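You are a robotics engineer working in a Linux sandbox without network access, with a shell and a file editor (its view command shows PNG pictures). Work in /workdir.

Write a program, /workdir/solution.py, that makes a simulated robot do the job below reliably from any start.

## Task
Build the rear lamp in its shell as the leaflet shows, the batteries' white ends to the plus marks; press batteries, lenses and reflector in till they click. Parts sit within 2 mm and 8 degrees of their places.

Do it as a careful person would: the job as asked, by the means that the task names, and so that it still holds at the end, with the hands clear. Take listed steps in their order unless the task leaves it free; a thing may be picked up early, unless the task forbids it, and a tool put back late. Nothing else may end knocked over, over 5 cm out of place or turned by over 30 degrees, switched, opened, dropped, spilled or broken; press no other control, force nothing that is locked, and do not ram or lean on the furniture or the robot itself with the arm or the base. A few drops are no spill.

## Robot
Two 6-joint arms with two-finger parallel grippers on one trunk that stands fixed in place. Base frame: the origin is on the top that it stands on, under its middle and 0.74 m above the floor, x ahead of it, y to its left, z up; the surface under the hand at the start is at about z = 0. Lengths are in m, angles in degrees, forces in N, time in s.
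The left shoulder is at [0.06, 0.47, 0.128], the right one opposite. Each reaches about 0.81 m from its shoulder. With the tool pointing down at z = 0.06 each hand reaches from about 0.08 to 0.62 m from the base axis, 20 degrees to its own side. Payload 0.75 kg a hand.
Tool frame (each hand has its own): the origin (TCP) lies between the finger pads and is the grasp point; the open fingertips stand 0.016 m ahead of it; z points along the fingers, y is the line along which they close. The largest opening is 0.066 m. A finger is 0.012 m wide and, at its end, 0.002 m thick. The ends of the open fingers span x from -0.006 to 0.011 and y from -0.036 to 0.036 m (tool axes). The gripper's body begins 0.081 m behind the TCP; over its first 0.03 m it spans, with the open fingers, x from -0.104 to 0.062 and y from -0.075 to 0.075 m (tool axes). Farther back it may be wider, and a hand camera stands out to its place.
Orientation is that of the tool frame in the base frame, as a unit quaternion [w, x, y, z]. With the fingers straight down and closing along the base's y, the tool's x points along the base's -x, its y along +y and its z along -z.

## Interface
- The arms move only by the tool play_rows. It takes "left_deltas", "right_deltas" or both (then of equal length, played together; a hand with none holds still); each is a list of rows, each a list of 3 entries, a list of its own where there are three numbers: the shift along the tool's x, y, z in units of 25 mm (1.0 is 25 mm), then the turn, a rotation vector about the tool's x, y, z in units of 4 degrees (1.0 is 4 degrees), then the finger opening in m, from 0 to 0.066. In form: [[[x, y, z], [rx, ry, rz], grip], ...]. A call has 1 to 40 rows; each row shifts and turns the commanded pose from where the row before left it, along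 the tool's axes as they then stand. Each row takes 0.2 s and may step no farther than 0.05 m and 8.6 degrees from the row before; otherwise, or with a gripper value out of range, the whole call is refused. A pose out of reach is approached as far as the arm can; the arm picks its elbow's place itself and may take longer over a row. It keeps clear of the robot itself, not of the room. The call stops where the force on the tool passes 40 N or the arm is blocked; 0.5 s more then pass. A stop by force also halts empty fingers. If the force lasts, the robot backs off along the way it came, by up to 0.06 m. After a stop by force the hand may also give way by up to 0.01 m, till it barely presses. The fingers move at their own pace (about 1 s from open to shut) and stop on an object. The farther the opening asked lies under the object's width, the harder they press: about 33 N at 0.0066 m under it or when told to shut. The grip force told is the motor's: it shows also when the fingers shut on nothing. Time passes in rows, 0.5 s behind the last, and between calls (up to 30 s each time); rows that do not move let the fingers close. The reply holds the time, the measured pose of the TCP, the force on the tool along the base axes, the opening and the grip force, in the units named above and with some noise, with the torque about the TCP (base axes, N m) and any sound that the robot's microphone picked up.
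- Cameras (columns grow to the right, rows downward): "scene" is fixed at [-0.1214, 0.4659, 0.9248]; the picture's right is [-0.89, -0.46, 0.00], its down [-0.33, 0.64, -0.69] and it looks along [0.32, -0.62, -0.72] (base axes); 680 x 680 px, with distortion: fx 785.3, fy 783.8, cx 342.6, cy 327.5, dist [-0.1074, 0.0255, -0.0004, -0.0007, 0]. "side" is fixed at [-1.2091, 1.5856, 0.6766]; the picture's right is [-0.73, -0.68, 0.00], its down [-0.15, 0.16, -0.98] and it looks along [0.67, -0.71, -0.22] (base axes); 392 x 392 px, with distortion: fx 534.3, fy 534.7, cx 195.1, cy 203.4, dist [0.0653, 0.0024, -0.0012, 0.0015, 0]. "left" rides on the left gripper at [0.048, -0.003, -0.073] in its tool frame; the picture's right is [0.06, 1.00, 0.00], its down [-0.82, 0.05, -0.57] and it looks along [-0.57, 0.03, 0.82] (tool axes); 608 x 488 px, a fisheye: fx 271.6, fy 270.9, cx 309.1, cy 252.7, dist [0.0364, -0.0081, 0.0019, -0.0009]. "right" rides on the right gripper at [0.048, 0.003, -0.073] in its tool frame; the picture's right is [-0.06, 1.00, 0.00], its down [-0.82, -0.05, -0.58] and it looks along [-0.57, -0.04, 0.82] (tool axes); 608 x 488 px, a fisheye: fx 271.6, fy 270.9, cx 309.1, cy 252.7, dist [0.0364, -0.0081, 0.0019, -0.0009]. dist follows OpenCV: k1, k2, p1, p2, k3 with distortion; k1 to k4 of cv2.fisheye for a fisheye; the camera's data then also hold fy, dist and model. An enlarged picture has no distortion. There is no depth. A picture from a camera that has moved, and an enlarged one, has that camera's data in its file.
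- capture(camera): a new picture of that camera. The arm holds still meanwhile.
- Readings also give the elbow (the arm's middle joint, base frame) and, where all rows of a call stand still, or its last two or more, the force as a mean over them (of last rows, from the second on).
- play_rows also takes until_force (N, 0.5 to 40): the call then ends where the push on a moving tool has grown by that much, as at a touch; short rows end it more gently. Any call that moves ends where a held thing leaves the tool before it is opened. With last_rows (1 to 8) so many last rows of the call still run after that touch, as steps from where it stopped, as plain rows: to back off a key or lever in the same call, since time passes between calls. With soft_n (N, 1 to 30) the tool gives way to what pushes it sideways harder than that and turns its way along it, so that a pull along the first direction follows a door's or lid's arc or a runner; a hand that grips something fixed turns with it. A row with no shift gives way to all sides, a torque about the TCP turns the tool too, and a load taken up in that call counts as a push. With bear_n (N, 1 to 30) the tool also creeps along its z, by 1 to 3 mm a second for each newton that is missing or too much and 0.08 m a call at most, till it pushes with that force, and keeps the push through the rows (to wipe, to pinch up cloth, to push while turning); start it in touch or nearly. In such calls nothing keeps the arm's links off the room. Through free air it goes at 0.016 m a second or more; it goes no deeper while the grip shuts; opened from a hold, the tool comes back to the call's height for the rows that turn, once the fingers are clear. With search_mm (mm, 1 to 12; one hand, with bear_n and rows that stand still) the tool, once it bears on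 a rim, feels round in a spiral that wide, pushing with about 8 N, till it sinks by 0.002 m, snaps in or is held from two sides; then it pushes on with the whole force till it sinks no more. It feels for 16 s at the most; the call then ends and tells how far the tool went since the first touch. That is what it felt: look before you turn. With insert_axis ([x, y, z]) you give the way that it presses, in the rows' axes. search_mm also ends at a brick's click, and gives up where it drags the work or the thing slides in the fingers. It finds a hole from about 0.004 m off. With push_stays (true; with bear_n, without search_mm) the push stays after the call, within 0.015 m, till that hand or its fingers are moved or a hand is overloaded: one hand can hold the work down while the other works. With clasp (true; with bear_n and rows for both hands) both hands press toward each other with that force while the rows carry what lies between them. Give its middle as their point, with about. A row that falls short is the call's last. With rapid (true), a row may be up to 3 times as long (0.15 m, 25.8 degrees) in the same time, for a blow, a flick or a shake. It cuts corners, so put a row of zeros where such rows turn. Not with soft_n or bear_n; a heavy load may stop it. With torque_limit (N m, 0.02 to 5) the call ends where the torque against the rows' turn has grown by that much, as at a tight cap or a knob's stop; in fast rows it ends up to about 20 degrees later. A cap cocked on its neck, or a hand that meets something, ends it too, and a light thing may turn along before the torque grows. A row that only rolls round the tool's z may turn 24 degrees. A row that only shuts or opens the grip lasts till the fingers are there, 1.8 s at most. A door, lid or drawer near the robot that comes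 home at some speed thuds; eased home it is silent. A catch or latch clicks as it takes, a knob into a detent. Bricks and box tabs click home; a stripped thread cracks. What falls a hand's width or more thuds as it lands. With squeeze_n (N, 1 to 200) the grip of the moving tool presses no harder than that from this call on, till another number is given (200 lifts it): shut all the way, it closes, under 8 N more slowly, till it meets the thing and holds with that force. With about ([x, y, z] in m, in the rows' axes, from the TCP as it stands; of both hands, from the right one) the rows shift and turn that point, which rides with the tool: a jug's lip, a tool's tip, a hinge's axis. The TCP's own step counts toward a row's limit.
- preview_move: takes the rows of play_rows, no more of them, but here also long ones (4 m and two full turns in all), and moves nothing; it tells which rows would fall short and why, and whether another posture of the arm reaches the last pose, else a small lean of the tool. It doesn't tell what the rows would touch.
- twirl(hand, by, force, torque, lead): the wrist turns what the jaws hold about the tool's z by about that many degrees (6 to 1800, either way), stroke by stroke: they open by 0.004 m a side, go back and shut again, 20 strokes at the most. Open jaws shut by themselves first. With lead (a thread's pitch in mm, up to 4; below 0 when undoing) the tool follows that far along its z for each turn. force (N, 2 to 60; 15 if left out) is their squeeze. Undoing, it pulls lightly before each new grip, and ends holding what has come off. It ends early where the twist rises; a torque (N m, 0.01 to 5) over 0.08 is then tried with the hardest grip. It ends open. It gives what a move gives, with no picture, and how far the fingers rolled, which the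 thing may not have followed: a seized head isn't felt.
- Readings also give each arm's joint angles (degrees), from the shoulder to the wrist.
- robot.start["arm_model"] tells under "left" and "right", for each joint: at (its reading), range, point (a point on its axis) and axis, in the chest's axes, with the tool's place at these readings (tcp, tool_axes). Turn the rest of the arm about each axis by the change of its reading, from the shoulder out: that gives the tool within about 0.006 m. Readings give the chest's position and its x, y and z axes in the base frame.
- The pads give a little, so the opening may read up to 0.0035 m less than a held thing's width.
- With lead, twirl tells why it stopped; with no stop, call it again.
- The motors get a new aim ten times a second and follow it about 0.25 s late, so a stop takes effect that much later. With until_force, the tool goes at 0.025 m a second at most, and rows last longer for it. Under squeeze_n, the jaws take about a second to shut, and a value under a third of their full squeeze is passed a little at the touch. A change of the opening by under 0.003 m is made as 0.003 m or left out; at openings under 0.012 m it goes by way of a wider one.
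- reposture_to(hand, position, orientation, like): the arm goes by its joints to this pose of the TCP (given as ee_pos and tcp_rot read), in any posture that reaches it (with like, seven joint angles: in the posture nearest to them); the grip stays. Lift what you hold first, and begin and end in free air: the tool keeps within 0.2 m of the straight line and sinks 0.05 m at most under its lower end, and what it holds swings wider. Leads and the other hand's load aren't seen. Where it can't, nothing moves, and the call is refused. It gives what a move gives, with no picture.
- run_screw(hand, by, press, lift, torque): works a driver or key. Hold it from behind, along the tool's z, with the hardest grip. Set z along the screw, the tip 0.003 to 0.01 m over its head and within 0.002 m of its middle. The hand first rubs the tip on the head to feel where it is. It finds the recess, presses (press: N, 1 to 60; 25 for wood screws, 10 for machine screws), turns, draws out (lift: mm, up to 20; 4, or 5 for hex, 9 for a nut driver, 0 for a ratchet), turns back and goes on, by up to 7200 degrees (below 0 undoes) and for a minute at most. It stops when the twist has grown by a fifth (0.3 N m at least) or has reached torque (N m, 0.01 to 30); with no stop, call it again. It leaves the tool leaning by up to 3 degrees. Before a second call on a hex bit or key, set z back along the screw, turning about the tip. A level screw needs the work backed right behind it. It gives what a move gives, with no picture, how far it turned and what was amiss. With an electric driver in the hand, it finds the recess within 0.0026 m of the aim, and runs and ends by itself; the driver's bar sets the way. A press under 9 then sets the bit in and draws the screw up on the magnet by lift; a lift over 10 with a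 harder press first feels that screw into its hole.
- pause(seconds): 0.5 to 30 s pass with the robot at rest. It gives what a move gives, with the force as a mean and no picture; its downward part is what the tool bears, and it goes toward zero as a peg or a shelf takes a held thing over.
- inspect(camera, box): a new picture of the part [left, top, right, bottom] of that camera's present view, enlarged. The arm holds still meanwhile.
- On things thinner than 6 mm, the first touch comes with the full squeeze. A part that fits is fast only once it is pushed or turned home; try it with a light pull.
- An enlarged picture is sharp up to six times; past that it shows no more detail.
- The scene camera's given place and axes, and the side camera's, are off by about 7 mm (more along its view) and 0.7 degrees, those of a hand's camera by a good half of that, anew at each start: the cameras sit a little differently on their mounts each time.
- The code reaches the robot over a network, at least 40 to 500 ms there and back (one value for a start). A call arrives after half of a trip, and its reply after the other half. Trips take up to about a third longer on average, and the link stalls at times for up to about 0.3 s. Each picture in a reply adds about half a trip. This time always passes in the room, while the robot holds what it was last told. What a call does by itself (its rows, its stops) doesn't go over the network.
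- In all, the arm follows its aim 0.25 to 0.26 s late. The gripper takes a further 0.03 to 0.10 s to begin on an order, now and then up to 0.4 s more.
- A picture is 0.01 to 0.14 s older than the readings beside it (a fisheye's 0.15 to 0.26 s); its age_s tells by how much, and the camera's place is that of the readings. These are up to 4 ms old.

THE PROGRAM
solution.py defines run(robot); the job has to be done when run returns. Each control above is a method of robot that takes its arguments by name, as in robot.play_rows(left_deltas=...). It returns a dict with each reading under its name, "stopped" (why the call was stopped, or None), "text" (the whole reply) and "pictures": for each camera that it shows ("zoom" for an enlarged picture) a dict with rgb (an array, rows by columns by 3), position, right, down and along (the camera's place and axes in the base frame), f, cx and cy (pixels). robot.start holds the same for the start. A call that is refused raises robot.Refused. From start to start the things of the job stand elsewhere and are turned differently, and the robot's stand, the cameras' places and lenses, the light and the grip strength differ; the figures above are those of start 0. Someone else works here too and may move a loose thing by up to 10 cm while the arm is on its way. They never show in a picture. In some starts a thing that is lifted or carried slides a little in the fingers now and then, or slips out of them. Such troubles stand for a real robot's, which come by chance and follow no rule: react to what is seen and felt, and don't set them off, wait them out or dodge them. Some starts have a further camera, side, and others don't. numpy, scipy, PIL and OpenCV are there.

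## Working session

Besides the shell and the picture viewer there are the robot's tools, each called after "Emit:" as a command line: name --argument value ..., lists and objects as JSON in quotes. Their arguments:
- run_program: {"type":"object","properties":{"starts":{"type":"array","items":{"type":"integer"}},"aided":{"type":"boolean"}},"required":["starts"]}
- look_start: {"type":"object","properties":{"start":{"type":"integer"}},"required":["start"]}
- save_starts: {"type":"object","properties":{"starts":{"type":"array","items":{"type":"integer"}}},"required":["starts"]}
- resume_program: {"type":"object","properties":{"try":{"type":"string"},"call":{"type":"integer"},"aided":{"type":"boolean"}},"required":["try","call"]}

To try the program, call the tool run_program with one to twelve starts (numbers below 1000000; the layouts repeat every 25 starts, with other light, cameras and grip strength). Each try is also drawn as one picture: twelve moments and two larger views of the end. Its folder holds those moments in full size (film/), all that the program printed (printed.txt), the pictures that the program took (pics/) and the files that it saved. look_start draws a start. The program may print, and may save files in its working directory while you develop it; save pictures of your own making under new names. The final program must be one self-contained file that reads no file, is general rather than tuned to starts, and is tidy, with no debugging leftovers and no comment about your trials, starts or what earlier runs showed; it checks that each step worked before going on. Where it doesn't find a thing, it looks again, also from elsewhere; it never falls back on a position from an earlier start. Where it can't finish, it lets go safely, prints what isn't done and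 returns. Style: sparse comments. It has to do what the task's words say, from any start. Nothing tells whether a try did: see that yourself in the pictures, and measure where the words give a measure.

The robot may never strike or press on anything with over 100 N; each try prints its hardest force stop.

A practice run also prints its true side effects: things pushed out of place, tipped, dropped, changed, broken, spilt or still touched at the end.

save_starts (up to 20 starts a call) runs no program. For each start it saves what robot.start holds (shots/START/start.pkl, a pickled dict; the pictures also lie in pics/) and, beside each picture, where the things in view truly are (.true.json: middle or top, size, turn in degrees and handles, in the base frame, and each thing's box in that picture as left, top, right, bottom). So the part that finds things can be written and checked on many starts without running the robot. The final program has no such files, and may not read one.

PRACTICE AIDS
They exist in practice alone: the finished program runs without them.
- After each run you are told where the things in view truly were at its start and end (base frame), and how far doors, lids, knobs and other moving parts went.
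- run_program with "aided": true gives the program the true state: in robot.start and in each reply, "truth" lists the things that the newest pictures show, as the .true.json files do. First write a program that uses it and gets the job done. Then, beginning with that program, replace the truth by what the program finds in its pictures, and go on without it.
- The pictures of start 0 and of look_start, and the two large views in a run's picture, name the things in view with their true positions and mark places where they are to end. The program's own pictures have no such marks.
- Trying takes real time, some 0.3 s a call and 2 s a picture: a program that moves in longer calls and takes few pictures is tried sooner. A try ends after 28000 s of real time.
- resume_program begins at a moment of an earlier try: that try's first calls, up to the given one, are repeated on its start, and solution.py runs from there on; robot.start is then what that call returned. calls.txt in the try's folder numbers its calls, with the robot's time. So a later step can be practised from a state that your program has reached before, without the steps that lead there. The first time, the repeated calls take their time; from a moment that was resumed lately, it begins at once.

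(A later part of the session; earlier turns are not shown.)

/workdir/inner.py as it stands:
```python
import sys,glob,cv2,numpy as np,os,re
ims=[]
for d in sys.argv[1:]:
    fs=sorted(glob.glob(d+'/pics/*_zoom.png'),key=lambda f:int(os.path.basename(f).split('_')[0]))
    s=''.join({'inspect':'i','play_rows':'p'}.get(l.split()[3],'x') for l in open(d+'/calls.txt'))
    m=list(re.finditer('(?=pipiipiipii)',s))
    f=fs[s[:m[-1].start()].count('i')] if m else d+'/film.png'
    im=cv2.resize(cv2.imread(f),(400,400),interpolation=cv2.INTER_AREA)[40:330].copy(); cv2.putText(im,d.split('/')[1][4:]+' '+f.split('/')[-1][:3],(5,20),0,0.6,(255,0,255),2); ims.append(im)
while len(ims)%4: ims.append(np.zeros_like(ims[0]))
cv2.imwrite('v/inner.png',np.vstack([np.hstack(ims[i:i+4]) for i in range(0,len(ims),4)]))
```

Emit:
run_program --starts '[161,162,163,164,165,166,167,168,169,170,171,172]'

```text
start 161: the program ran to its end; ended at 998 s after 527 calls; force stops 0; side effects: none; picture: runs/062_start161/film.png
truly, at the start (base frame, m): circuit board middle [0.101, -0.308, 0.006], turned 118.0 degrees; mirror cup middle [0.409, -0.039, 0.009], turned -9.0 degrees; mirror cup middle [0.314, -0.103, 0.009], turned 57.0 degrees; lamp button middle [0.243, -0.235, 0.01], turned 99.0 degrees; battery middle [0.314, -0.333, 0.009], turned -89.0 degrees; side lens middle [0.397, -0.276, 0.007], turned 21.0 degrees; battery middle [0.281, -0.367, 0.009], turned -100.0 degrees; side lens middle [0.37, -0.07, 0.007], turned 14.0 degrees; lamp lens middle [0.118, -0.086, 0.011], turned 152.0 degrees; reflector middle [0.334, -0.448, 0.014], turned -88.0 degrees; new jockey wheel middle [0.238, 0.355, 0.015], turned -90.0 degrees; cage plate middle [0.44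, 0.222, 0.014], turned -90.0 degrees; new jockey wheel middle [0.238, 0.27, 0.015], turned -90.0 degrees; leaflet middle [0.629, 0.25, 0.133], turned -90.0 degrees; thumb nut middle [0.277, 0.188, 0.013], turned -90.0 degrees; lamp shell middle [0.33, -0.21, 0.012], turned -90.0 degrees
truly, at the end (base frame, m): circuit board middle [0.345, -0.209, 0.018], turned -90.0 degrees; mirror cup middle [0.345, -0.187, 0.019], turned -112.0 degrees; lamp button middle [0.345, -0.21, 0.027], turned -81.0 degrees; side lens middle [0.331, -0.271, 0.018], turned -90.0 degrees; side lens middle [0.331, -0.148, 0.018], turned 90.0 degrees; lamp lens middle [0.344, -0.21, 0.018], turned -90.0 degrees; reflector middle [0.317, -0.21, 0.018], turned 90.0 degrees; lamp shell middle [0.331, -0.21, 0.012], turned -90.0 degrees; new jockey wheel middle [0.238, 0.355, 0.015], turned -90.0 degrees; leaflet middle [0.595, -0.203, 0.133], turned -91.0 degrees; cage plate middle [0.44, 0.222, 0.014], turned -90.0 degrees; new jockey wheel middle [0.238, 0.27, 0.015], turned -90.0 degrees; scrap tray middle [0.295, 0.082, 0.011], turned -90.0 degrees; worn jockey wheel middle [0.47, 0.053, 0.003], turned -90.0 degrees; leaflet middle [0.629, 0.25, 0.133], turned -90.0 degrees; thumb nut middle [0.277, 0.188, 0.013], turned -90.0 degrees
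The rear lamp is built.

start 162: the program ran to its end; ended at 972 s after 516 calls; force stops 0; side effects: none; picture: runs/062_start162/film.png
truly, at the start (base frame, m): circuit board middle [0.125, -0.085, 0.006], turned -61.0 degrees; mirror cup middle [0.359, -0.06, 0.009], turned -65.0 degrees; mirror cup middle [0.244, -0.187, 0.009], turned 83.0 degrees; lamp button middle [0.354, -0.134, 0.01], turned 161.0 degrees; battery middle [0.232, -0.297, 0.009], turned -59.0 degrees; side lens middle [0.416, -0.401, 0.007], turned 71.0 degrees; battery middle [0.222, -0.364, 0.009], turned -98.0 degrees; side lens middle [0.415, -0.201, 0.007], turned 97.0 degrees; lamp lens middle [0.116, -0.29, 0.011], turned 152.0 degrees; reflector middle [0.431, -0.054, 0.015], turned 128.0 degrees; lamp shell middle [0.33, -0.26, 0.012], turned -90.0 degrees; new jockey wheel middle [0.238, 0.305, 0.015], turned -90.0 degrees; leaflet middle [0.62, -0.267, 0.133], turned -88.0 degrees; sixteen-tooth cog middle [0.168, 0.66, 0.021], turned -90.0 degrees; new jockey wheel middle [0.238, 0.22, 0.015], turned -90.0 degrees; cage plate middle [0.44, 0.172, 0.014], turned -90.0 degrees
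truly, at the end (base frame, m): circuit board middle [0.344, -0.259, 0.018], turned -90.0 degrees; mirror cup middle [0.345, -0.238, 0.019], turned -153.0 degrees; mirror cup middle [0.344, -0.281, 0.019], turned -21.0 degrees; lamp button middle [0.345, -0.259, 0.027], turned 71.0 degrees; battery middle [0.317, -0.284, 0.016], turned -90.0 degrees; side lens middle [0.331, -0.198, 0.018], turned 90.0 degrees; battery middle [0.317, -0.235, 0.016], turned -90.0 degrees; side lens middle [0.331, -0.321, 0.018], turned -90.0 degrees; lamp lens middle [0.344, -0.26, 0.018], turned -90.0 degrees; reflector middle [0.317, -0.26, 0.018], turned 90.0 degrees; lamp shell middle [0.331, -0.26, 0.012], turned -90.0 degrees; leaflet middle [0.62, -0.267, 0.133], turned -88.0 degrees; new jockey wheel middle [0.238, 0.305, 0.015], turned -90.0 degrees; scrap tray middle [0.295, 0.032, 0.011], turned -90.0 degrees; worn jockey wheel middle [0.47, 0.003, 0.003], turned -90.0 degrees; sixteen-tooth cog middle [0.168, 0.66, 0.021], turned -90.0 degrees
The rear lamp is built.

start 163: the program ran to its end; ended at 1099 s after 617 calls; force stops 0; side effects: none; picture: runs/062_start163/film.png
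truly, at the start (base frame, m): circuit board middle [0.165, -0.224, 0.008], turned 62.0 degrees; mirror cup middle [0.334, -0.497, 0.005], turned -72.0 degrees; mirror cup middle [0.314, -0.372, 0.009], turned 91.0 degrees; lamp button middle [0.259, -0.156, 0.01], turned -134.0 degrees; battery middle [0.233, -0.337, 0.009], turned -93.0 degrees; side lens middle [0.456, -0.227, 0.007], turned -30.0 degrees; battery middle [0.25, -0.276, 0.009], turned -100.0 degrees; side lens middle [0.164, -0.12, 0.003], turned -91.0 degrees; lamp lens middle [0.353, -0.039, 0.015], turned 96.0 degrees; reflector middle [0.429, -0.331, 0.015], turned -103.0 degrees; new jockey wheel middle [0.238, 0.355, 0.015], turned -90.0 degrees; cage plate middle [0.44, 0.222, 0.014], turned -90.0 degrees; new jockey wheel middle [0.238, 0.27, 0.015], turned -90.0 degrees; leaflet middle [0.629, 0.25, 0.133], turned -90.0 degrees; thumb nut middle [0.277, 0.188, 0.013], turned -90.0 degrees; sixteen-tooth cog middle [0.168, 0.71, 0.021], turned -90.0 degrees
truly, at the end (base frame, m): circuit board middle [0.344, -0.209, 0.018], turned -90.0 degrees; lamp button middle [0.344, -0.209, 0.027], turned 91.0 degrees; side lens middle [0.331, -0.148, 0.018], turned 90.0 degrees; battery middle [0.317, -0.234, 0.017], turned -90.0 degrees; side lens middle [0.33, -0.271, 0.018], turned -90.0 degrees; lamp lens middle [0.344, -0.209, 0.018], turned 90.0 degrees; reflector middle [0.317, -0.209, 0.018], turned -90.0 degrees; lamp shell middle [0.33, -0.209, 0.012], turned -90.0 degrees; new jockey wheel middle [0.238, 0.355, 0.015], turned -90.0 degrees; leaflet middle [0.603, -0.245, 0.133], turned -93.0 degrees; cage plate middle [0.44, 0.222, 0.014], turned -90.0 degrees; new jockey wheel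 middle [0.238, 0.27, 0.015], turned -90.0 degrees; scrap tray middle [0.295, 0.082, 0.011], turned -90.0 degrees; worn jockey wheel middle [0.47, 0.053, 0.003], turned -90.0 degrees; leaflet middle [0.629, 0.25, 0.133], turned -90.0 degrees; thumb nut middle [0.277, 0.188, 0.013], turned -90.0 degrees
The rear lamp is built.

start 164: the program ran to its end; ended at 1016 s after 553 calls; force stops 0; side effects: none; picture: runs/062_start164/film.png
truly, at the start (base frame, m): circuit board middle [0.103, -0.235, 0.006], turned 113.0 degrees; mirror cup middle [0.291, 0.001, 0.007], turned -57.0 degrees; mirror cup middle [0.265, -0.042, 0.009], turned -126.0 degrees; lamp button middle [0.249, -0.187, 0.01], turned -27.0 degrees; battery middle [0.346, -0.347, 0.009], turned -98.0 degrees; side lens middle [0.428, -0.255, 0.007], turned 33.0 degrees; battery middle [0.313, -0.341, 0.009], turned -84.0 degrees; side lens middle [0.508, -0.003, 0.003], turned 78.0 degrees; lamp lens middle [0.423, -0.118, 0.015], turned -91.0 degrees; reflector middle [0.296, -0.085, 0.015], turned -180.0 degrees; lamp shell middle [0.33, -0.21, 0.012], turned -90.0 degrees; new jockey wheel middle [0.238, 0.355, 0.015], turned -90.0 degrees; cage plate middle [0.44, 0.222, 0.014], turned -90.0 degrees; new jockey wheel middle [0.238, 0.27, 0.015], turned -90.0 degrees; leaflet middle [0.594, -0.269, 0.133], turned -92.0 degrees; leaflet middle [0.629, 0.25, 0.133], turned -90.0 degrees
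truly, at the end (base frame, m): circuit board middle [0.344, -0.209, 0.018], turned -90.0 degrees; lamp button middle [0.344, -0.209, 0.027], turned -72.0 degrees; battery middle [0.317, -0.185, 0.016], turned -90.0 degrees; side lens middle [0.331, -0.148, 0.018], turned 90.0 degrees; battery middle [0.317, -0.234, 0.016], turned -90.0 degrees; side lens middle [0.331, -0.271, 0.018], turned -90.0 degrees; lamp lens middle [0.344, -0.209, 0.018], turned -90.0 degrees; reflector middle [0.317, -0.209, 0.018], turned -90.0 degrees; lamp shell middle [0.331, -0.209, 0.012], turned -90.0 degrees; leaflet middle [0.594, -0.269, 0.133], turned -92.0 degrees; new jockey wheel middle [0.238, 0.355, 0.015], turned -90.0 degrees; scrap tray middle [0.295, 0.082, 0.011], turned -90.0 degrees; cage plate middle [0.44, 0.222, 0.014], turned -90.0 degrees; worn jockey wheel middle [0.47, 0.053, 0.003], turned -90.0 degrees; new jockey wheel middle [0.238, 0.27, 0.015], turned -90.0 degrees; leaflet middle [0.629, 0.25, 0.133], turned -90.0 degrees
The rear lamp is built.

start 165: the program ran to its end; ended at 981 s after 590 calls; force stops 0; side effects: none; picture: runs/062_start165/film.png
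truly, at the start (base frame, m): circuit board middle [0.25, -0.26, 0.01], turned 108.0 degrees; mirror cup middle [0.273, -0.01, 0.009], turned -109.0 degrees; mirror cup middle [0.237, -0.007, 0.009], turned -169.0 degrees; lamp button middle [0.148, -0.284, 0.006], turned -151.0 degrees; battery middle [0.218, -0.355, 0.014], turned -90.0 degrees; side lens middle [0.421, -0.2, 0.007], turned -13.0 degrees; battery middle [0.263, -0.364, 0.014], turned -97.0 degrees; side lens middle [0.267, -0.114, 0.007], turned -178.0 degrees; lamp lens middle [0.455, -0.049, 0.015], turned 97.0 degrees; reflector middle [0.355, -0.356, 0.015], turned -156.0 degrees; new jockey wheel middle [0.238, 0.355, 0.015], turned -90.0 degrees; lamp shell middle [0.33, -0.21, 0.012], turned -90.0 degrees; cage plate middle [0.44, 0.222, 0.014], turned -90.0 degrees; new jockey wheel middle [0.238, 0.27, 0.015], turned -90.0 degrees; leaflet middle [0.629, 0.25, 0.133], turned -90.0 degrees; folded orange t-shirt middle [0.122, -0.713, 0.052], turned -180.0 degrees
truly, at the end (base frame, m): circuit board middle [0.344, -0.209, 0.018], turned -90.0 degrees; mirror cup middle [0.345, -0.187, 0.019], turned -124.0 degrees; mirror cup middle [0.344, -0.231, 0.019], turned -6.0 degrees; lamp button middle [0.344, -0.21, 0.027], turned 103.0 degrees; battery middle [0.317, -0.234, 0.016], turned -90.0 degrees; side lens middle [0.331, -0.148, 0.018], turned 90.0 degrees; battery middle [0.317, -0.185, 0.016], turned -90.0 degrees; side lens middle [0.331, -0.271, 0.018], turned -90.0 degrees; lamp lens middle [0.344, -0.209, 0.018], turned 90.0 degrees; reflector middle [0.317, -0.209, 0.018], turned 90.0 degrees; lamp shell middle [0.331, -0.209, 0.012], turned -90.0 degrees; leaflet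 middle [0.615, -0.292, 0.133], turned -88.0 degrees; scrap tray middle [0.295, 0.082, 0.011], turned -90.0 degrees; worn jockey wheel middle [0.47, 0.053, 0.003], turned -90.0 degrees; new jockey wheel middle [0.238, 0.355, 0.015], turned -90.0 degrees; cage plate middle [0.44, 0.222, 0.014], turned -90.0 degrees
The rear lamp is built.

start 166: the program ran to its end; ended at 881 s after 507 calls; force stops 0; side effects: none; picture: runs/062_start166/film.png
truly, at the start (base frame, m): circuit board middle [0.069, -0.196, 0.006], turned -139.0 degrees; mirror cup middle [0.431, -0.029, 0.009], turned 103.0 degrees; mirror cup middle [0.258, -0.224, 0.009], turned 92.0 degrees; lamp button middle [0.322, -0.109, 0.01], turned -97.0 degrees; battery middle [0.297, -0.352, 0.009], turned -102.0 degrees; side lens middle [0.387, -0.097, 0.007], turned -44.0 degrees; battery middle [0.262, -0.355, 0.014], turned -90.0 degrees; side lens middle [0.358, -0.334, 0.007], turned 47.0 degrees; lamp lens middle [0.133, -0.047, 0.011], turned 3.0 degrees; reflector middle [0.388, -0.423, 0.014], turned -125.0 degrees; scrap tray middle [0.295, 0.082, 0.011], turned -90.0 degrees; lamp shell middle [0.33, -0.21, 0.012], turned -90.0 degrees; thumb nut middle [0.277, 0.188, 0.013], turned -90.0 degrees; worn jockey wheel middle [0.47, 0.053, 0.003], turned -90.0 degrees; thumb nut middle [0.222, 0.188, 0.013], turned -90.0 degrees; worn jockey wheel middle [0.47, 0.115, 0.003], turned -90.0 degrees
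truly, at the end (base frame, m): circuit board middle [0.344, -0.209, 0.018], turned -90.0 degrees; mirror cup middle [0.345, -0.231, 0.019], turned -168.0 degrees; mirror cup middle [0.344, -0.187, 0.019], turned -118.0 degrees; lamp button middle [0.344, -0.209, 0.027], turned -172.0 degrees; battery middle [0.317, -0.234, 0.016], turned -90.0 degrees; side lens middle [0.331, -0.271, 0.018], turned -90.0 degrees; battery middle [0.317, -0.185, 0.016], turned -90.0 degrees; side lens middle [0.331, -0.148, 0.018], turned 90.0 degrees; lamp lens middle [0.344, -0.209, 0.018], turned 90.0 degrees; reflector middle [0.317, -0.209, 0.018], turned 90.0 degrees; lamp shell middle [0.331, -0.209, 0.012], turned -90.0 degrees; new jockey wheel middle [0.238, 0.355, 0.015], turned -90.0 degrees; new jockey wheel middle [0.238, 0.27, 0.015], turned -90.0 degrees; leaflet middle [0.629, -0.237, 0.133], turned -91.0 degrees; thumb nut middle [0.277, 0.188, 0.013], turned -90.0 degrees; scrap tray middle [0.295, 0.082, 0.011], turned -90.0 degrees
The rear lamp is built.

start 167: the program ran to its end; ended at 1300 s after 628 calls; force stops 0; side effects: none; picture: runs/062_start167/film.png
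truly, at the start (base frame, m): circuit board middle [0.181, -0.144, 0.006], turned -90.0 degrees; mirror cup middle [0.339, -0.079, 0.009], turned 162.0 degrees; mirror cup middle [0.506, -0.063, 0.005], turned -89.0 degrees; lamp button middle [0.289, -0.442, 0.006], turned -38.0 degrees; battery middle [0.236, -0.237, 0.009], turned -105.0 degrees; side lens middle [0.185, -0.352, 0.006], turned 180.0 degrees; battery middle [0.364, -0.359, 0.009], turned -91.0 degrees; side lens middle [0.416, -0.18, 0.007], turned 138.0 degrees; lamp lens middle [0.407, -0.325, 0.015], turned 100.0 degrees; reflector middle [0.097, -0.205, 0.011], turned 126.0 degrees; lamp shell middle [0.33, -0.21, 0.012], turned -90.0 degrees; new jockey wheel middle [0.238, 0.355, 0.015], turned -90.0 degrees; cage plate middle [0.44, 0.222, 0.014], turned -90.0 degrees; new jockey wheel middle [0.238, 0.27, 0.015], turned -90.0 degrees; leaflet middle [0.629, 0.25, 0.133], turned -90.0 degrees; leaflet middle [0.632, -0.204, 0.133], turned -91.0 degrees
truly, at the end (base frame, m): circuit board middle [0.344, -0.21, 0.018], turned -90.0 degrees; mirror cup middle [0.344, -0.188, 0.019], turned -29.0 degrees; mirror cup middle [0.344, -0.232, 0.019], turned 15.0 degrees; lamp button middle [0.344, -0.21, 0.027], turned -113.0 degrees; battery middle [0.317, -0.185, 0.016], turned -90.0 degrees; side lens middle [0.33, -0.271, 0.018], turned -90.0 degrees; battery middle [0.317, -0.234, 0.016], turned -90.0 degrees; side lens middle [0.33, -0.148, 0.018], turned 90.0 degrees; lamp lens middle [0.344, -0.21, 0.018], turned 90.0 degrees; reflector middle [0.317, -0.21, 0.018], turned 90.0 degrees; lamp shell middle [0.33, -0.21, 0.012], turned -90.0 degrees; leaflet middle [0.632, -0.204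, 0.133], turned -91.0 degrees; scrap tray middle [0.295, 0.082, 0.011], turned -90.0 degrees; worn jockey wheel middle [0.47, 0.053, 0.003], turned -90.0 degrees; new jockey wheel middle [0.238, 0.355, 0.015], turned -90.0 degrees; cage plate middle [0.44, 0.222, 0.014], turned -90.0 degrees
The rear lamp is built.

start 168: the program ran to its end; ended at 1120 s after 593 calls; force stops 0; side effects: none; picture: runs/062_start168/film.png
truly, at the start (base frame, m): circuit board middle [0.139, -0.1, 0.006], turned 89.0 degrees; mirror cup middle [0.258, -0.171, 0.009], turned -149.0 degrees; mirror cup middle [0.317, -0.051, 0.009], turned 143.0 degrees; lamp button middle [0.402, -0.449, 0.006], turned 168.0 degrees; battery middle [0.235, -0.373, 0.009], turned -91.0 degrees; side lens middle [0.102, -0.296, 0.003], turned 164.0 degrees; battery middle [0.337, -0.347, 0.009], turned -104.0 degrees; side lens middle [0.259, -0.292, 0.007], turned 77.0 degrees; lamp lens middle [0.436, -0.044, 0.015], turned 77.0 degrees; reflector middle [0.458, -0.338, 0.015], turned -81.0 degrees; new jockey wheel middle [0.238, 0.355, 0.015], turned -90.0 degrees; lamp shell middle [0.33, -0.21, 0.012], turned -90.0 degrees; cage plate middle [0.44, 0.222, 0.014], turned -90.0 degrees; new jockey wheel middle [0.238, 0.27, 0.015], turned -90.0 degrees; leaflet middle [0.629, 0.25, 0.133], turned -90.0 degrees; leaflet middle [0.599, -0.299, 0.133], turned -91.0 degrees
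truly, at the end (base frame, m): circuit board middle [0.344, -0.209, 0.018], turned -90.0 degrees; mirror cup middle [0.344, -0.231, 0.019], turned 15.0 degrees; mirror cup middle [0.344, -0.187, 0.019], turned -23.0 degrees; lamp button middle [0.344, -0.209, 0.027], turned -177.0 degrees; battery middle [0.317, -0.185, 0.016], turned -90.0 degrees; side lens middle [0.331, -0.148, 0.018], turned 90.0 degrees; battery middle [0.317, -0.234, 0.016], turned -90.0 degrees; side lens middle [0.331, -0.271, 0.018], turned -90.0 degrees; lamp lens middle [0.344, -0.209, 0.018], turned -90.0 degrees; reflector middle [0.317, -0.209, 0.018], turned -90.0 degrees; lamp shell middle [0.331, -0.209, 0.012], turned -90.0 degrees; leaflet middle [0.599, -0.299, 0.133], turned -91.0 degrees; new jockey wheel middle [0.238, 0.355, 0.015], turned -90.0 degrees; scrap tray middle [0.295, 0.082, 0.011], turned -90.0 degrees; worn jockey wheel middle [0.47, 0.053, 0.003], turned -90.0 degrees; cage plate middle [0.44, 0.222, 0.014], turned -90.0 degrees
The rear lamp is built.

start 169: the program ran to its end; ended at 1247 s after 901 calls; force stops 0; side effects: none; picture: runs/062_start169/film.png
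truly, at the start (base frame, m): circuit board middle [0.277, -0.034, 0.015], turned -30.0 degrees; mirror cup middle [0.122, -0.072, 0.005], turned 94.0 degrees; mirror cup middle [0.297, -0.32, 0.009], turned -87.0 degrees; lamp button middle [0.41, -0.377, 0.01], turned -91.0 degrees; battery middle [0.219, -0.335, 0.014], turned -90.0 degrees; side lens middle [0.082, -0.232, 0.003], turned -77.0 degrees; battery middle [0.317, -0.37, 0.009], turned -105.0 degrees; side lens middle [0.406, -0.116, 0.007], turned 135.0 degrees; lamp lens middle [0.112, -0.164, 0.011], turned -167.0 degrees; reflector middle [0.115, -0.32, 0.011], turned 133.0 degrees; lamp shell middle [0.33, -0.21, 0.012], turned -90.0 degrees; new jockey wheel middle [0.238, 0.355, 0.015], turned -90.0 degrees; leaflet middle [0.595, -0.306, 0.133], turned -94.0 degrees; cage plate middle [0.44, 0.222, 0.014], turned -90.0 degrees; new jockey wheel middle [0.238, 0.27, 0.015], turned -90.0 degrees; leaflet middle [0.629, 0.25, 0.133], turned -90.0 degrees
truly, at the end (base frame, m): circuit board middle [0.344, -0.209, 0.018], turned -90.0 degrees; mirror cup middle [0.344, -0.231, 0.019], turned -158.0 degrees; lamp button middle [0.344, -0.209, 0.027], turned 151.0 degrees; battery middle [0.317, -0.185, 0.017], turned -90.0 degrees; side lens middle [0.331, -0.148, 0.018], turned 90.0 degrees; battery middle [0.317, -0.234, 0.016], turned -89.0 degrees; side lens middle [0.33, -0.271, 0.018], turned -90.0 degrees; lamp lens middle [0.344, -0.21, 0.018], turned -90.0 degrees; reflector middle [0.317, -0.209, 0.018], turned 90.0 degrees; lamp shell middle [0.33, -0.21, 0.012], turned -90.0 degrees; leaflet middle [0.595, -0.306, 0.133], turned -94.0 degrees; new jockey wheel middle [0.238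, 0.355, 0.015], turned -90.0 degrees; scrap tray middle [0.295, 0.082, 0.011], turned -90.0 degrees; worn jockey wheel middle [0.47, 0.053, 0.003], turned -90.0 degrees; cage plate middle [0.44, 0.222, 0.014], turned -90.0 degrees; new jockey wheel middle [0.238, 0.27, 0.015], turned -90.0 degrees
The rear lamp is built.

start 170: the program ran to its end; ended at 1207 s after 578 calls; force stops 0; side effects: none; picture: runs/062_start170/film.png
truly, at the start (base frame, m): circuit board middle [0.169, -0.211, 0.006], turned -83.0 degrees; mirror cup middle [0.252, -0.276, 0.009], turned 45.0 degrees; mirror cup middle [0.406, -0.25, 0.009], turned -71.0 degrees; lamp button middle [0.264, -0.074, 0.01], turned -161.0 degrees; battery middle [0.218, -0.355, 0.014], turned -90.0 degrees; side lens middle [0.407, -0.187, 0.007], turned -48.0 degrees; battery middle [0.332, -0.348, 0.009], turned -67.0 degrees; side lens middle [0.437, -0.405, 0.007], turned -78.0 degrees; lamp lens middle [0.421, -0.085, 0.015], turned -68.0 degrees; reflector middle [0.296, -0.427, 0.014], turned -21.0 degrees; new jockey wheel middle [0.238, 0.355, 0.015], turned -90.0 degrees; lamp shell middle [0.33, -0.21, 0.012], turned -90.0 degrees; cage plate middle [0.44, 0.222, 0.014], turned -90.0 degrees; new jockey wheel middle [0.238, 0.27, 0.015], turned -90.0 degrees; leaflet middle [0.629, 0.25, 0.133], turned -90.0 degrees; folded orange t-shirt middle [0.122, -0.713, 0.052], turned -180.0 degrees
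truly, at the end (base frame, m): circuit board middle [0.344, -0.209, 0.018], turned -90.0 degrees; mirror cup middle [0.345, -0.231, 0.019], turned -31.0 degrees; mirror cup middle [0.344, -0.187, 0.019], turned 60.0 degrees; lamp button middle [0.344, -0.209, 0.027], turned -12.0 degrees; battery middle [0.317, -0.185, 0.016], turned -90.0 degrees; side lens middle [0.331, -0.148, 0.018], turned 90.0 degrees; battery middle [0.317, -0.234, 0.017], turned -89.0 degrees; side lens middle [0.33, -0.271, 0.018], turned -90.0 degrees; lamp lens middle [0.344, -0.21, 0.018], turned -90.0 degrees; reflector middle [0.317, -0.209, 0.018], turned -90.0 degrees; lamp shell middle [0.33, -0.209, 0.012], turned -90.0 degrees; leaflet middle [0.613, -0.231, 0.133], turned -87.0 degrees; scrap tray middle [0.295, 0.082, 0.011], turned -90.0 degrees; new jockey wheel middle [0.238, 0.355, 0.015], turned -90.0 degrees; worn jockey wheel middle [0.47, 0.053, 0.003], turned -90.0 degrees; cage plate middle [0.44, 0.222, 0.014], turned -90.0 degrees
The rear lamp is built.

start 171: the program ran to its end; ended at 885 s after 512 calls; force stops 0; side effects: none; picture: runs/062_start171/film.png
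truly, at the start (base frame, m): circuit board middle [0.189, -0.139, 0.016], turned -113.0 degrees; mirror cup middle [0.224, -0.272, 0.009], turned -11.0 degrees; mirror cup middle [0.109, -0.123, 0.005], turned 161.0 degrees; lamp button middle [0.356, -0.254, 0.01], turned -9.0 degrees; battery middle [0.18, -0.285, 0.009], turned -111.0 degrees; side lens middle [0.363, -0.217, 0.007], turned -92.0 degrees; battery middle [0.263, -0.397, 0.009], turned -71.0 degrees; side lens middle [0.37, -0.151, 0.007], turned 130.0 degrees; lamp lens middle [0.359, -0.071, 0.015], turned 26.0 degrees; reflector middle [0.339, -0.454, 0.015], turned 55.0 degrees; lamp shell middle [0.28, -0.26, 0.012], turned -90.0 degrees; leaflet middle [0.544, -0.281, 0.133], turned -90.0 degrees; new jockey wheel middle [0.188, 0.305, 0.015], turned -90.0 degrees; leaflet middle [0.579, 0.2, 0.133], turned -90.0 degrees; cage plate middle [0.39, 0.172, 0.014], turned -90.0 degrees; new jockey wheel middle [0.188, 0.22, 0.015], turned -90.0 degrees
truly, at the end (base frame, m): circuit board middle [0.294, -0.26, 0.018], turned -90.0 degrees; mirror cup middle [0.294, -0.238, 0.019], turned 34.0 degrees; mirror cup middle [0.294, -0.282, 0.019], turned 148.0 degrees; lamp button middle [0.294, -0.26, 0.027], turned 143.0 degrees; battery middle [0.266, -0.236, 0.016], turned -90.0 degrees; side lens middle [0.28, -0.199, 0.018], turned 90.0 degrees; battery middle [0.266, -0.285, 0.016], turned -90.0 degrees; side lens middle [0.28, -0.322, 0.018], turned -90.0 degrees; lamp lens middle [0.294, -0.26, 0.018], turned 90.0 degrees; reflector middle [0.266, -0.26, 0.018], turned 90.0 degrees; lamp shell middle [0.28, -0.26, 0.012], turned -90.0 degrees; leaflet middle [0.544, -0.281, 0.133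], turned -90.0 degrees; scrap tray middle [0.245, 0.032, 0.011], turned -90.0 degrees; worn jockey wheel middle [0.42, 0.003, 0.003], turned -90.0 degrees; new jockey wheel middle [0.188, 0.305, 0.015], turned -90.0 degrees; leaflet middle [0.579, 0.2, 0.133], turned -90.0 degrees
The rear lamp is built.

start 172: the program ran to its end; ended at 1091 s after 578 calls; force stops 0; side effects: none; picture: runs/062_start172/film.png
truly, at the start (base frame, m): circuit board middle [0.322, -0.08, 0.016], turned -55.0 degrees; mirror cup middle [0.224, -0.194, 0.009], turned 73.0 degrees; mirror cup middle [0.402, 0.042, 0.005], turned -32.0 degrees; lamp button middle [0.423, 0.01, 0.006], turned 92.0 degrees; battery middle [0.237, -0.291, 0.009], turned -82.0 degrees; side lens middle [0.406, -0.242, 0.007], turned 14.0 degrees; battery middle [0.38, -0.349, 0.009], turned -86.0 degrees; side lens middle [0.436, -0.184, 0.007], turned -115.0 degrees; lamp lens middle [0.413, -0.084, 0.015], turned 80.0 degrees; reflector middle [0.113, -0.29, 0.011], turned 142.0 degrees; scrap tray middle [0.295, 0.082, 0.011], turned -90.0 degrees; thumb nut middle [0.277, 0.188, 0.013], turned -90.0 degrees; lamp shell middle [0.33, -0.21, 0.012], turned -90.0 degrees; thumb nut middle [0.222, 0.188, 0.013], turned -90.0 degrees; worn jockey wheel middle [0.47, 0.053, 0.003], turned -90.0 degrees; worn jockey wheel middle [0.47, 0.115, 0.003], turned -90.0 degrees
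truly, at the end (base frame, m): circuit board middle [0.344, -0.209, 0.018], turned -90.0 degrees; mirror cup middle [0.345, -0.188, 0.019], turned 43.0 degrees; mirror cup middle [0.344, -0.232, 0.019], turned -2.0 degrees; lamp button middle [0.344, -0.21, 0.027], turned 137.0 degrees; battery middle [0.317, -0.185, 0.016], turned -90.0 degrees; side lens middle [0.331, -0.271, 0.018], turned -90.0 degrees; battery middle [0.317, -0.234, 0.016], turned -90.0 degrees; side lens middle [0.331, -0.148, 0.018], turned 91.0 degrees; lamp lens middle [0.344, -0.21, 0.018], turned 90.0 degrees; reflector middle [0.317, -0.21, 0.018], turned -90.0 degrees; lamp shell middle [0.331, -0.21, 0.012], turned -90.0 degrees; new jockey wheel middle [0.238, 0.355, 0.015], turned -90.0 degrees; new jockey wheel middle [0.238, 0.27, 0.015], turned -90.0 degrees; leaflet middle [0.598, -0.242, 0.133], turned -93.0 degrees; thumb nut middle [0.277, 0.188, 0.013], turned -90.0 degrees; thumb nut middle [0.222, 0.188, 0.013], turned -90.0 degrees
The rear lamp is built.
```

```bash
cd /workdir; python3 lg.py 062 | cut -c1-1500; python3 inner.py runs/062_start*
```

```text
== 062_start161
........ ? pv |  19 circuit board c2.15 t19 o.70 w10.9.. e0.6. ? pv |  28 mirror cup c0.01 t0. o.69 w14.4.. e0.1.. ? pv |  39 mirror cup c0.03 t0. o.76 w13.8.. e0.1.. ? pv |  50 button c0.00 t0. o.71 w10.2.. e0.1.. ? pv |  61 battery c0.02 t2. o.68 w9.00.. e1.0 snap ? ? pv |  70 battery c2.85 t6. o.55 w9.00... e0.4 snap.... ? ? pv |  88 lamp lens c0.09 t0. o.58 w23.0.. e0.2 snap ? ? pv |  97 reflector c0.15 t2. o.60 w23.0.. e3.0. snap. ? ? | 108 side lens cinf t90 pv restage 0.02 5.04 o.71 w38.1 ? pv | 112 side lens c4.92 t43 o.74 w38.1.. e0.6. snap. ? ? pv | 125 side lens c5.17 t44 o.63 w38.1.. e0.7.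 snap. END 995.10.
   shell [0.56 0.64 0.75] fitted [0.59 0.63 0.7 ] held [0.54 0.57 0.67] fingers ['0.93'] low 218
== 062_start162
........ ? pv |  19 circuit board c0.15 t1. o.77 w10.8.. e0.2. ? pv |  28 mirror cup c0.01 t0. o.74 w13.7.. e0.1.. ? pv |  39 mirror cup c0.00 t0. o.73 w13.7.. e0.1.. ? pv |  50 button c0.00 t0. o.80 w10.4.. e0.1.. ? ? pv |  62 battery c0.41 t7. o.66 w9.00.. snap ? pv |  69 battery c1.22 t17 o.49 w9.00.. snap.... ? pv |  83 lamp lens c2.17 t4. o.65 w22.7.. e1.1 snap ? pv |  91 reflector c1.00 t7. o.62 w23.0.. e3.2. snap. ? ? pv | 102 side lens c5.24 t44 o.71 w38.2.. e0.6. snap. ? ? pv | 115 side lens c4.71 t43 o.70 w38.2.. e0.5. snap. END 969.60.
   shell [0.6  0.66 0.78] fitted [0.65 0.65 0.72] held [0.51 0.61 0.72] fingers ['0.93'] low 233
== 062_start163
........ ? pv |  19 circuit board c0.75 t5. o.79 w10.9.. e0.2. ? pv |  28 mirror cup c0.10 t0. o.73 w14.0.. e0.1.. ? pv |  39 mirror cup c0.08 t5. o.79 w13.7... e0.2.. ? pv |  52 button c0.00 t0. o.77 w10.5.. e0.0.. ? ? pv |  64 battery c0.08 t1. o.65 w9.00.. snap ? ? pv |  72 battery c8.44 t21 pv pv restage 2.62 0.02 o.59 w9.00.... ? ? ? ? pv |  86 battery c0.04 t3. o.46 w9.00.. snap.... ? pv | 100 lamp lens c0.23 t1. o.70 w22.6. e5.9 snap x ? ? ? pv | 118 reflector c0.04 t0. o.74 w23.0.. e1.5.. snap. ? ? pv | 129 side lens c6.16 t45 pv restage 0.01 5.06 o.74 w38.2 ? pv | 133 side lens c5.20 t45 o.77 w38.2.. e0.6. snap. ? ? | 146 side lens cinf t89 pv restage 0.19 4.84 o.74 w38.2 ? pv | 150 side lens c4.72 t43 o.72 w38.2.. e1.1. snap. END 1096.20.
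   shell [0.54 0.61 0.76] fitted [0.61 0.66 0.72] held [0.47 0.62 0.71] fingers ['0.93'] low 215
== 062_start164
........ ? pv |  19 circuit board c0.45 t11 o.77 w10.8.. e0.6. ? pv |  28 mirror cup c0.01 t0. o.72 w14.4.. e0.1.. ? pv |  39 mirror cup c0.37 t9. o.80 w14.1.. e0.1.. ? pv |  50 button c0.00 t0. o.81 w10.2.. e0.1.. ? pv |  61 battery c0.01 t1. o.70 w9.00.. e0.2 snap ? pv |  69 battery c0.01 t0. o.67 w9.00.. snap.... ? pv |  83 lamp lens c0.06 t0. o.75 w22.8. e0.6 snap ? pv |  89 reflector c0.09 t0. o.76 w23.1.. e0.7. snap. ? |  99 side lens cinf t90 pv restage 8.03 4.96 o.81 w20.7 ? ? pv | 104 side lens c5.03 t45 o.76 w38.1.. e0.3. snap. ? ? | 117 side lens cinf t90 pv restage 0.05 5.15 o.80 w38.1 ? pv | 121 side lens c5.36 t44 o.74 w38.1.. e0.4. snap. END 1013.00.
   shell [0.56 0.7  0.75] fitted [0.67 0.69 0.74] held [0.51 0.62 0.75] fingers ['0.94'] low 220
== 062_start165
........ ? pv |  19 circuit board c0.08 t0. o.75 w10.9.. e0.5. ? pv |  28 mirror cup c0.01 t0. o.78 w14.3.. e0.1.. ? pv |  39 mirror cup c0.01 t0. o.76 w13.7.. e0.1.. ? pv |  50 button c0.82 t16 o.84 w10.4.. e0.1.. ? pv |  61 battery c1.31 t16 o.62 w9.00.. snap ? pv |  68 battery c3.43 t2. o.65 w9.00.. snap.... ? pv |  82 lamp lens c2.07 t5. o.67 w22.7. TIGHT 0.77 [-0.25  0.76 -0.33  0.0.. e1.2 snap ? pv |  93 reflector c0.31 t1. o.72 w23.0.. e1.4. snap. ? pv | 103 side lens c9.40 t40 pv restage 2.13 4.97 o.82 w38.1 ? ? pv | 108 side lens c5.20 t46 o.77 w38.1.. e0.5. snap. ? ? pv | 121 side lens c46.62 t39 pv restage 0.03 5.06 o.75 w38.1 ? ? ? pv | 127 side lens c5.25 t46 o.76 w38.1.. e0.5. snap. END 978.10.
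   shell [0.6  0.67 0.77] fitted [0.6  0.67 0.72] held [0.55 0.58 0.72] fingers ['0.90'] low 240
== 062_start166
........ ? pv |  19 circuit board c0.28 t1. o.80 w10.8.. e0.5. ? pv |  28 mirror cup c0.13 t5. o.82 w14.4.. e0.2.. ? pv |  39 mirror cup c0.00 t0. o.85 w14.4.. e0.2.. ? pv |  50 button c0.00 t0. o.80 w9.90.. e0.1.. ? pv |  61 battery c0.10 t2. o.63 w9.20.. snap ? pv |  68 battery c0.54 t10 o.67 w9.20.. snap.... ? ? pv |  83 lamp lens c0.16 t1. o.69 w22.9.. e1.9 snap ? pv |  91 reflector c0.11 t1. o.67 w22.9.. e0.5. snap. ? ? pv | 102 side lens c4.97 t44 o.79 w38.2.. e0.6. snap. ? pv | 114 side lens c8.22 t43 pv restage 0.04 5.05 o.76 w38.2 ? ? pv | 119 side lens c5.03 t44 o.71 w38.2.. e0.4. snap. END 878.10.
   shell [0.57 0.65 0.74] fitted [0.69 0.69 0.75] held [0.54 0.62 0.73] fingers ['0.94'] low 201
== 062_start167
........ ? pv |  19 circuit board c0.04 t0. o.79 w10.8.. e0.0. ? pv |  28 mirror cup c1.53 t19 o.76 w13.4.. e0.1.. ? pv |  39 mirror cup c0.02 t0. o.73 w14.4.. e0.1.. ? pv |  50 button c0.43 t10 o.82 w10.3.. e0.1.. ? pv |  61 battery c0.02 t1. o.68 w9.10... snap x ? pv |  78 battery c0.21 t8. o.58 w9.10.. e0.1 snap.... ? pv |  93 lamp lens c0.02 t0. o.67 w23.0.. e0.6 snap ? pv | 101 reflector c0.80 t7. o.66 w23.0.. e0.8. snap. ? | 111 side lens cinf t83 pv restage 2.63 5.05 o.82 w38.2 ? pv | 115 side lens c5.45 t46 o.74 w38.2.... e0.7. snap. ? ? | 132 side lens cinf t89 pv restage 0.08 5.13 o.73 w38.2 ? ? pv | 137 side lens c5.13 t44 o.62 w38.2.. e0.6. snap. END 1296.80.
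   shell [0.57 0.65 0.74] fitted [0.6  0.62 0.69] held [0.53 0.6  0.73] fingers ['0.92'] low 261
== 062_start168
........ ? pv |  19 circuit board c3.84 t1. o.78 w10.9.. e0.2. ? pv |  28 mirror cup c0.01 t0. o.66 w13.6.. e0.1.. ? pv |  39 mirror cup c0.03 t0. o.74 w13.9.. e0.1.. ? pv |  50 button c0.00 t0. o.81 w10.0.. e0.0.. ? pv |  61 battery c0.02 t1. o.66 w9.20.. e1.1 snap ? pv |  69 battery c5.47 t16 o.68 w9.20... snap.... ? pv |  85 lamp lens c0.15 t5. o.69 w23.1.. e0.9 snap ? pv |  93 reflector c0.80 t5. o.72 w23.1.. e8.5 TIGHT 0.74 [-0.28 -0.31  0.32 -0.6.. e1.0. snap. ? ? pv | 110 side lens c10.47 t40 pv restage 0.13 5.15 o.78 w38.2 ? pv | 114 side lens c5.14 t44 o.75 w38.2.. e0.6. snap. ? pv! pv! pv! | 126 side lens cinf t90 pv pv restage 2.88 5.04 o.86 w20.9 ? ? pv | 131 side lens c4.99 t44 o.80 w38.2.. e0.3. snap. END 1117.00.
   shell [0.58 0.68 0.77] fitted [0.61 0.66 0.73] held [0.6  0.66 0.73] fingers ['0.95'] low 249
== 062_start169
........ ? pv |  19 circuit board c6.84 t24 pv restage 6.84 0.01 o.74 w10.9.. e0.8. ? pv |  28 mirror cup c0.01 t0. o.73 w13.9.. e0.1.. ? pv |  39 mirror cup c0.03 t0. o.65 w13.6.. e0.1.. ? pv |  50 button c0.00 t0. o.77 w9.90.... e0.0.. ? ? pv |  66 battery c0.05 t2. o.61 w9.00.. e3.4 TIGHT 0.71 [ 0.33  0.04  5.1  -0.0 snap ? ? pv |  76 battery c3.16 t13 o.55 w9.00.. snap.... ? pv |  90 lamp lens c0.21 t1. o.58 w23.2.. e0.4 snap ? pv! pv! pv! pv! pv! pv! pv! pv! pv! pv! pv! pv! |  98 reflector cinf t17 pv! pv! pv! pv! pv pv! pv! pv pv! pv! pv pv! pv! pv! pv! pv pv! pv! pv! pv! pv pv! pv! pv! pv! pv pv! pv! pv! pv! pv pv! pv! pv! pv! pv pv! pv! pv pv! pv! pv pv! pv! pv! pv! pv pv! pv! pv! pv! pv pv! pv! pv! pv! pv! pv! pv pv! pv! pv! pv! pv! pv! pv pv! pv! pv! pv! pv pv! pv! pv! pv! pv pv! pv! pv! pv! pv pv! pv! pv! pv! pv pv!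 pv! pv! pv! pv! pv! pv pv! pv! pv! pv! pv! pv! pv pv! pv! pv! pv! pv pv! pv! pv! pv! pv pv! pv! pv! pv! pv pv! pv! pv! pv! pv pv! pv! pv! pv! pv pv! pv! pv! pv! pv pv! pv! pv! pv! pv pv! pv! pv! pv! pv pv! pv! pv! pv! pv pv! pv! pv! pv! pv pv! pv! pv! pv! pv pv! pv! pv! pv! pv pv! pv! pv! pv! pv pv! pv! pv pv! pv! pv pv! pv! pv! pv! pv pv! pv! pv! pv! pv pv! pv! pv! pv! pv pv! pv! pv! pv! pv pv! pv! pv! pv! pv pv! pv! pv! pv! pv pv! pv! pv! pv! pv pv! pv! pv! pv! pv pv! pv! pv! pv! pv pv! pv! pv! pv! pv pv! pv! pv! pv! pv pv! pv! pv! pv! pv pv! pv! pv! pv! pv restage 2.98 0.01 o.60 w22.9 ? pv | 102 reflector c0.19 t2. o.71 w22.9.. e1.5. snap. ? ? | 113 
   shell [0.54 0.62 0.76] fitted [0.61 0.62 0.68] held [0.17 0.54 0.64] fingers ['0.92'] low 271
== 062_start170
........ ? pv |  19 circuit board c0.07 t0. o.78 w10.9.. e0.3. ? pv |  28 mirror cup c0.07 t4. o.78 w13.4.. e0.1.. ? pv |  39 mirror cup c0.00 t0. o.72 w13.4.. e0.2.. ? pv |  50 button c0.00 t0. o.78 w10.6.. e0.1.. ? pv |  61 battery c0.02 t2. o.51 w9.00... e7.9 TIGHT 0.78 [ 0.23 -0.1   3.68 -0.0 snap ? pv |  72 battery c1.33 t16 o.59 w9.00.. snap.... ? pv |  86 lamp lens c0.11 t0. o.64 w22.7. e0.4 snap ? pv |  92 reflector c0.99 t11 o.67 w23.0.. e1.0.. snap. ? ? | 103 side lens cinf t90 pv restage 0.12 5.00 o.69 w38.1 ? ? pv | 108 side lens c5.03 t44 o.68 w38.1.. e0.6. snap. ? ? pv | 121 side lens c5.50 t44 pv restage 0.01 4.83 o.69 w38.1 ? ? pv | 126 side lens c4.84 t44 o.66 w38.1.. e0.6. snap. END 1203.50.
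   shell [0.54 0.59 0.76] fitted [0.61 0.64 0.72] held [0.54 0.62 0.73] fingers ['0.93'] low 235
== 062_start171
........ ? pv |  19 circuit board c1.94 t22 o.80 w10.8.. e0.2. ? pv |  28 mirror cup c0.02 t0. o.75 w13.6.. e0.2.. ? pv |  39 mirror cup c0.13 t4. o.76 w14.5.. e0.1.. ? pv |  50 button c0.00 t0. o.80 w9.90.. e0.1.. ? pv |  61 battery c1.62 t7. o.59 w9.20.. snap ? ? pv |  69 battery c0.52 t10 o.54 w9.20.. e0.2 snap.... ? pv |  84 lamp lens c0.02 t0. o.69 w23.0. e0.7 snap ? pv |  90 reflector c0.06 t2. o.63 w23.0.. e0.5. snap. ? ? | 101 side lens cinf t89 pv restage 0.05 7.01 o.71 w38.2 ? pv | 105 side lens c6.93 t43 o.76 w38.2.. e0.4. snap. ? ? pv | 118 side lens c4.89 t45 o.82 w38.2.. e0.5. snap. END 882.90.
   shell [0.6  0.67 0.76] fitted [0.69 0.7  0.72] held [0.56 0.63 0.7 ] fingers ['0.94'] low 210
== 062_start172
........ ? pv |  19 circuit board c2.28 t20 o.76 w10.9.. e0.2. ? pv |  28 mirror cup c0.55 t14 o.76 w14.4.. e0.2.. ? pv |  39 mirror cup c0.01 t0. o.80 w14.4.. e0.1.. ? pv |  50 button c0.29 t9. o.73 w10.4.... e0.1.. ? pv |  65 battery c0.02 t1. o.70 w9.10.. e1.1 snap ? pv |  73 battery c0.34 t7. o.61 w9.10.. e0.1 snap.... ? pv |  88 lamp lens c0.04 t0. o.71 w23.0.. e0.2 snap ? pv |  96 reflector c1.99 t17 o.54 w23.0.. e1.3. snap. ? ? pv | 107 side lens c8.09 t39 pv restage 0.04 5.33 o.70 w38.2 ? ? pv | 112 side lens c5.34 t44 o.68 w38.2.. e0.6. snap. ? ? | 125 side lens cinf t89 pv restage 0.08 5.00 o.79 w38.2 ? pv | 129 side lens c5.27 t46 o.70 w38.2.. e0.5. snap. END 1087.80.
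   shell [0.57 0.65 0.76] fitted [0.66 0.67 0.7 ] held [0.45 0.61 0.74] fingers ['0.93'] low 229
```

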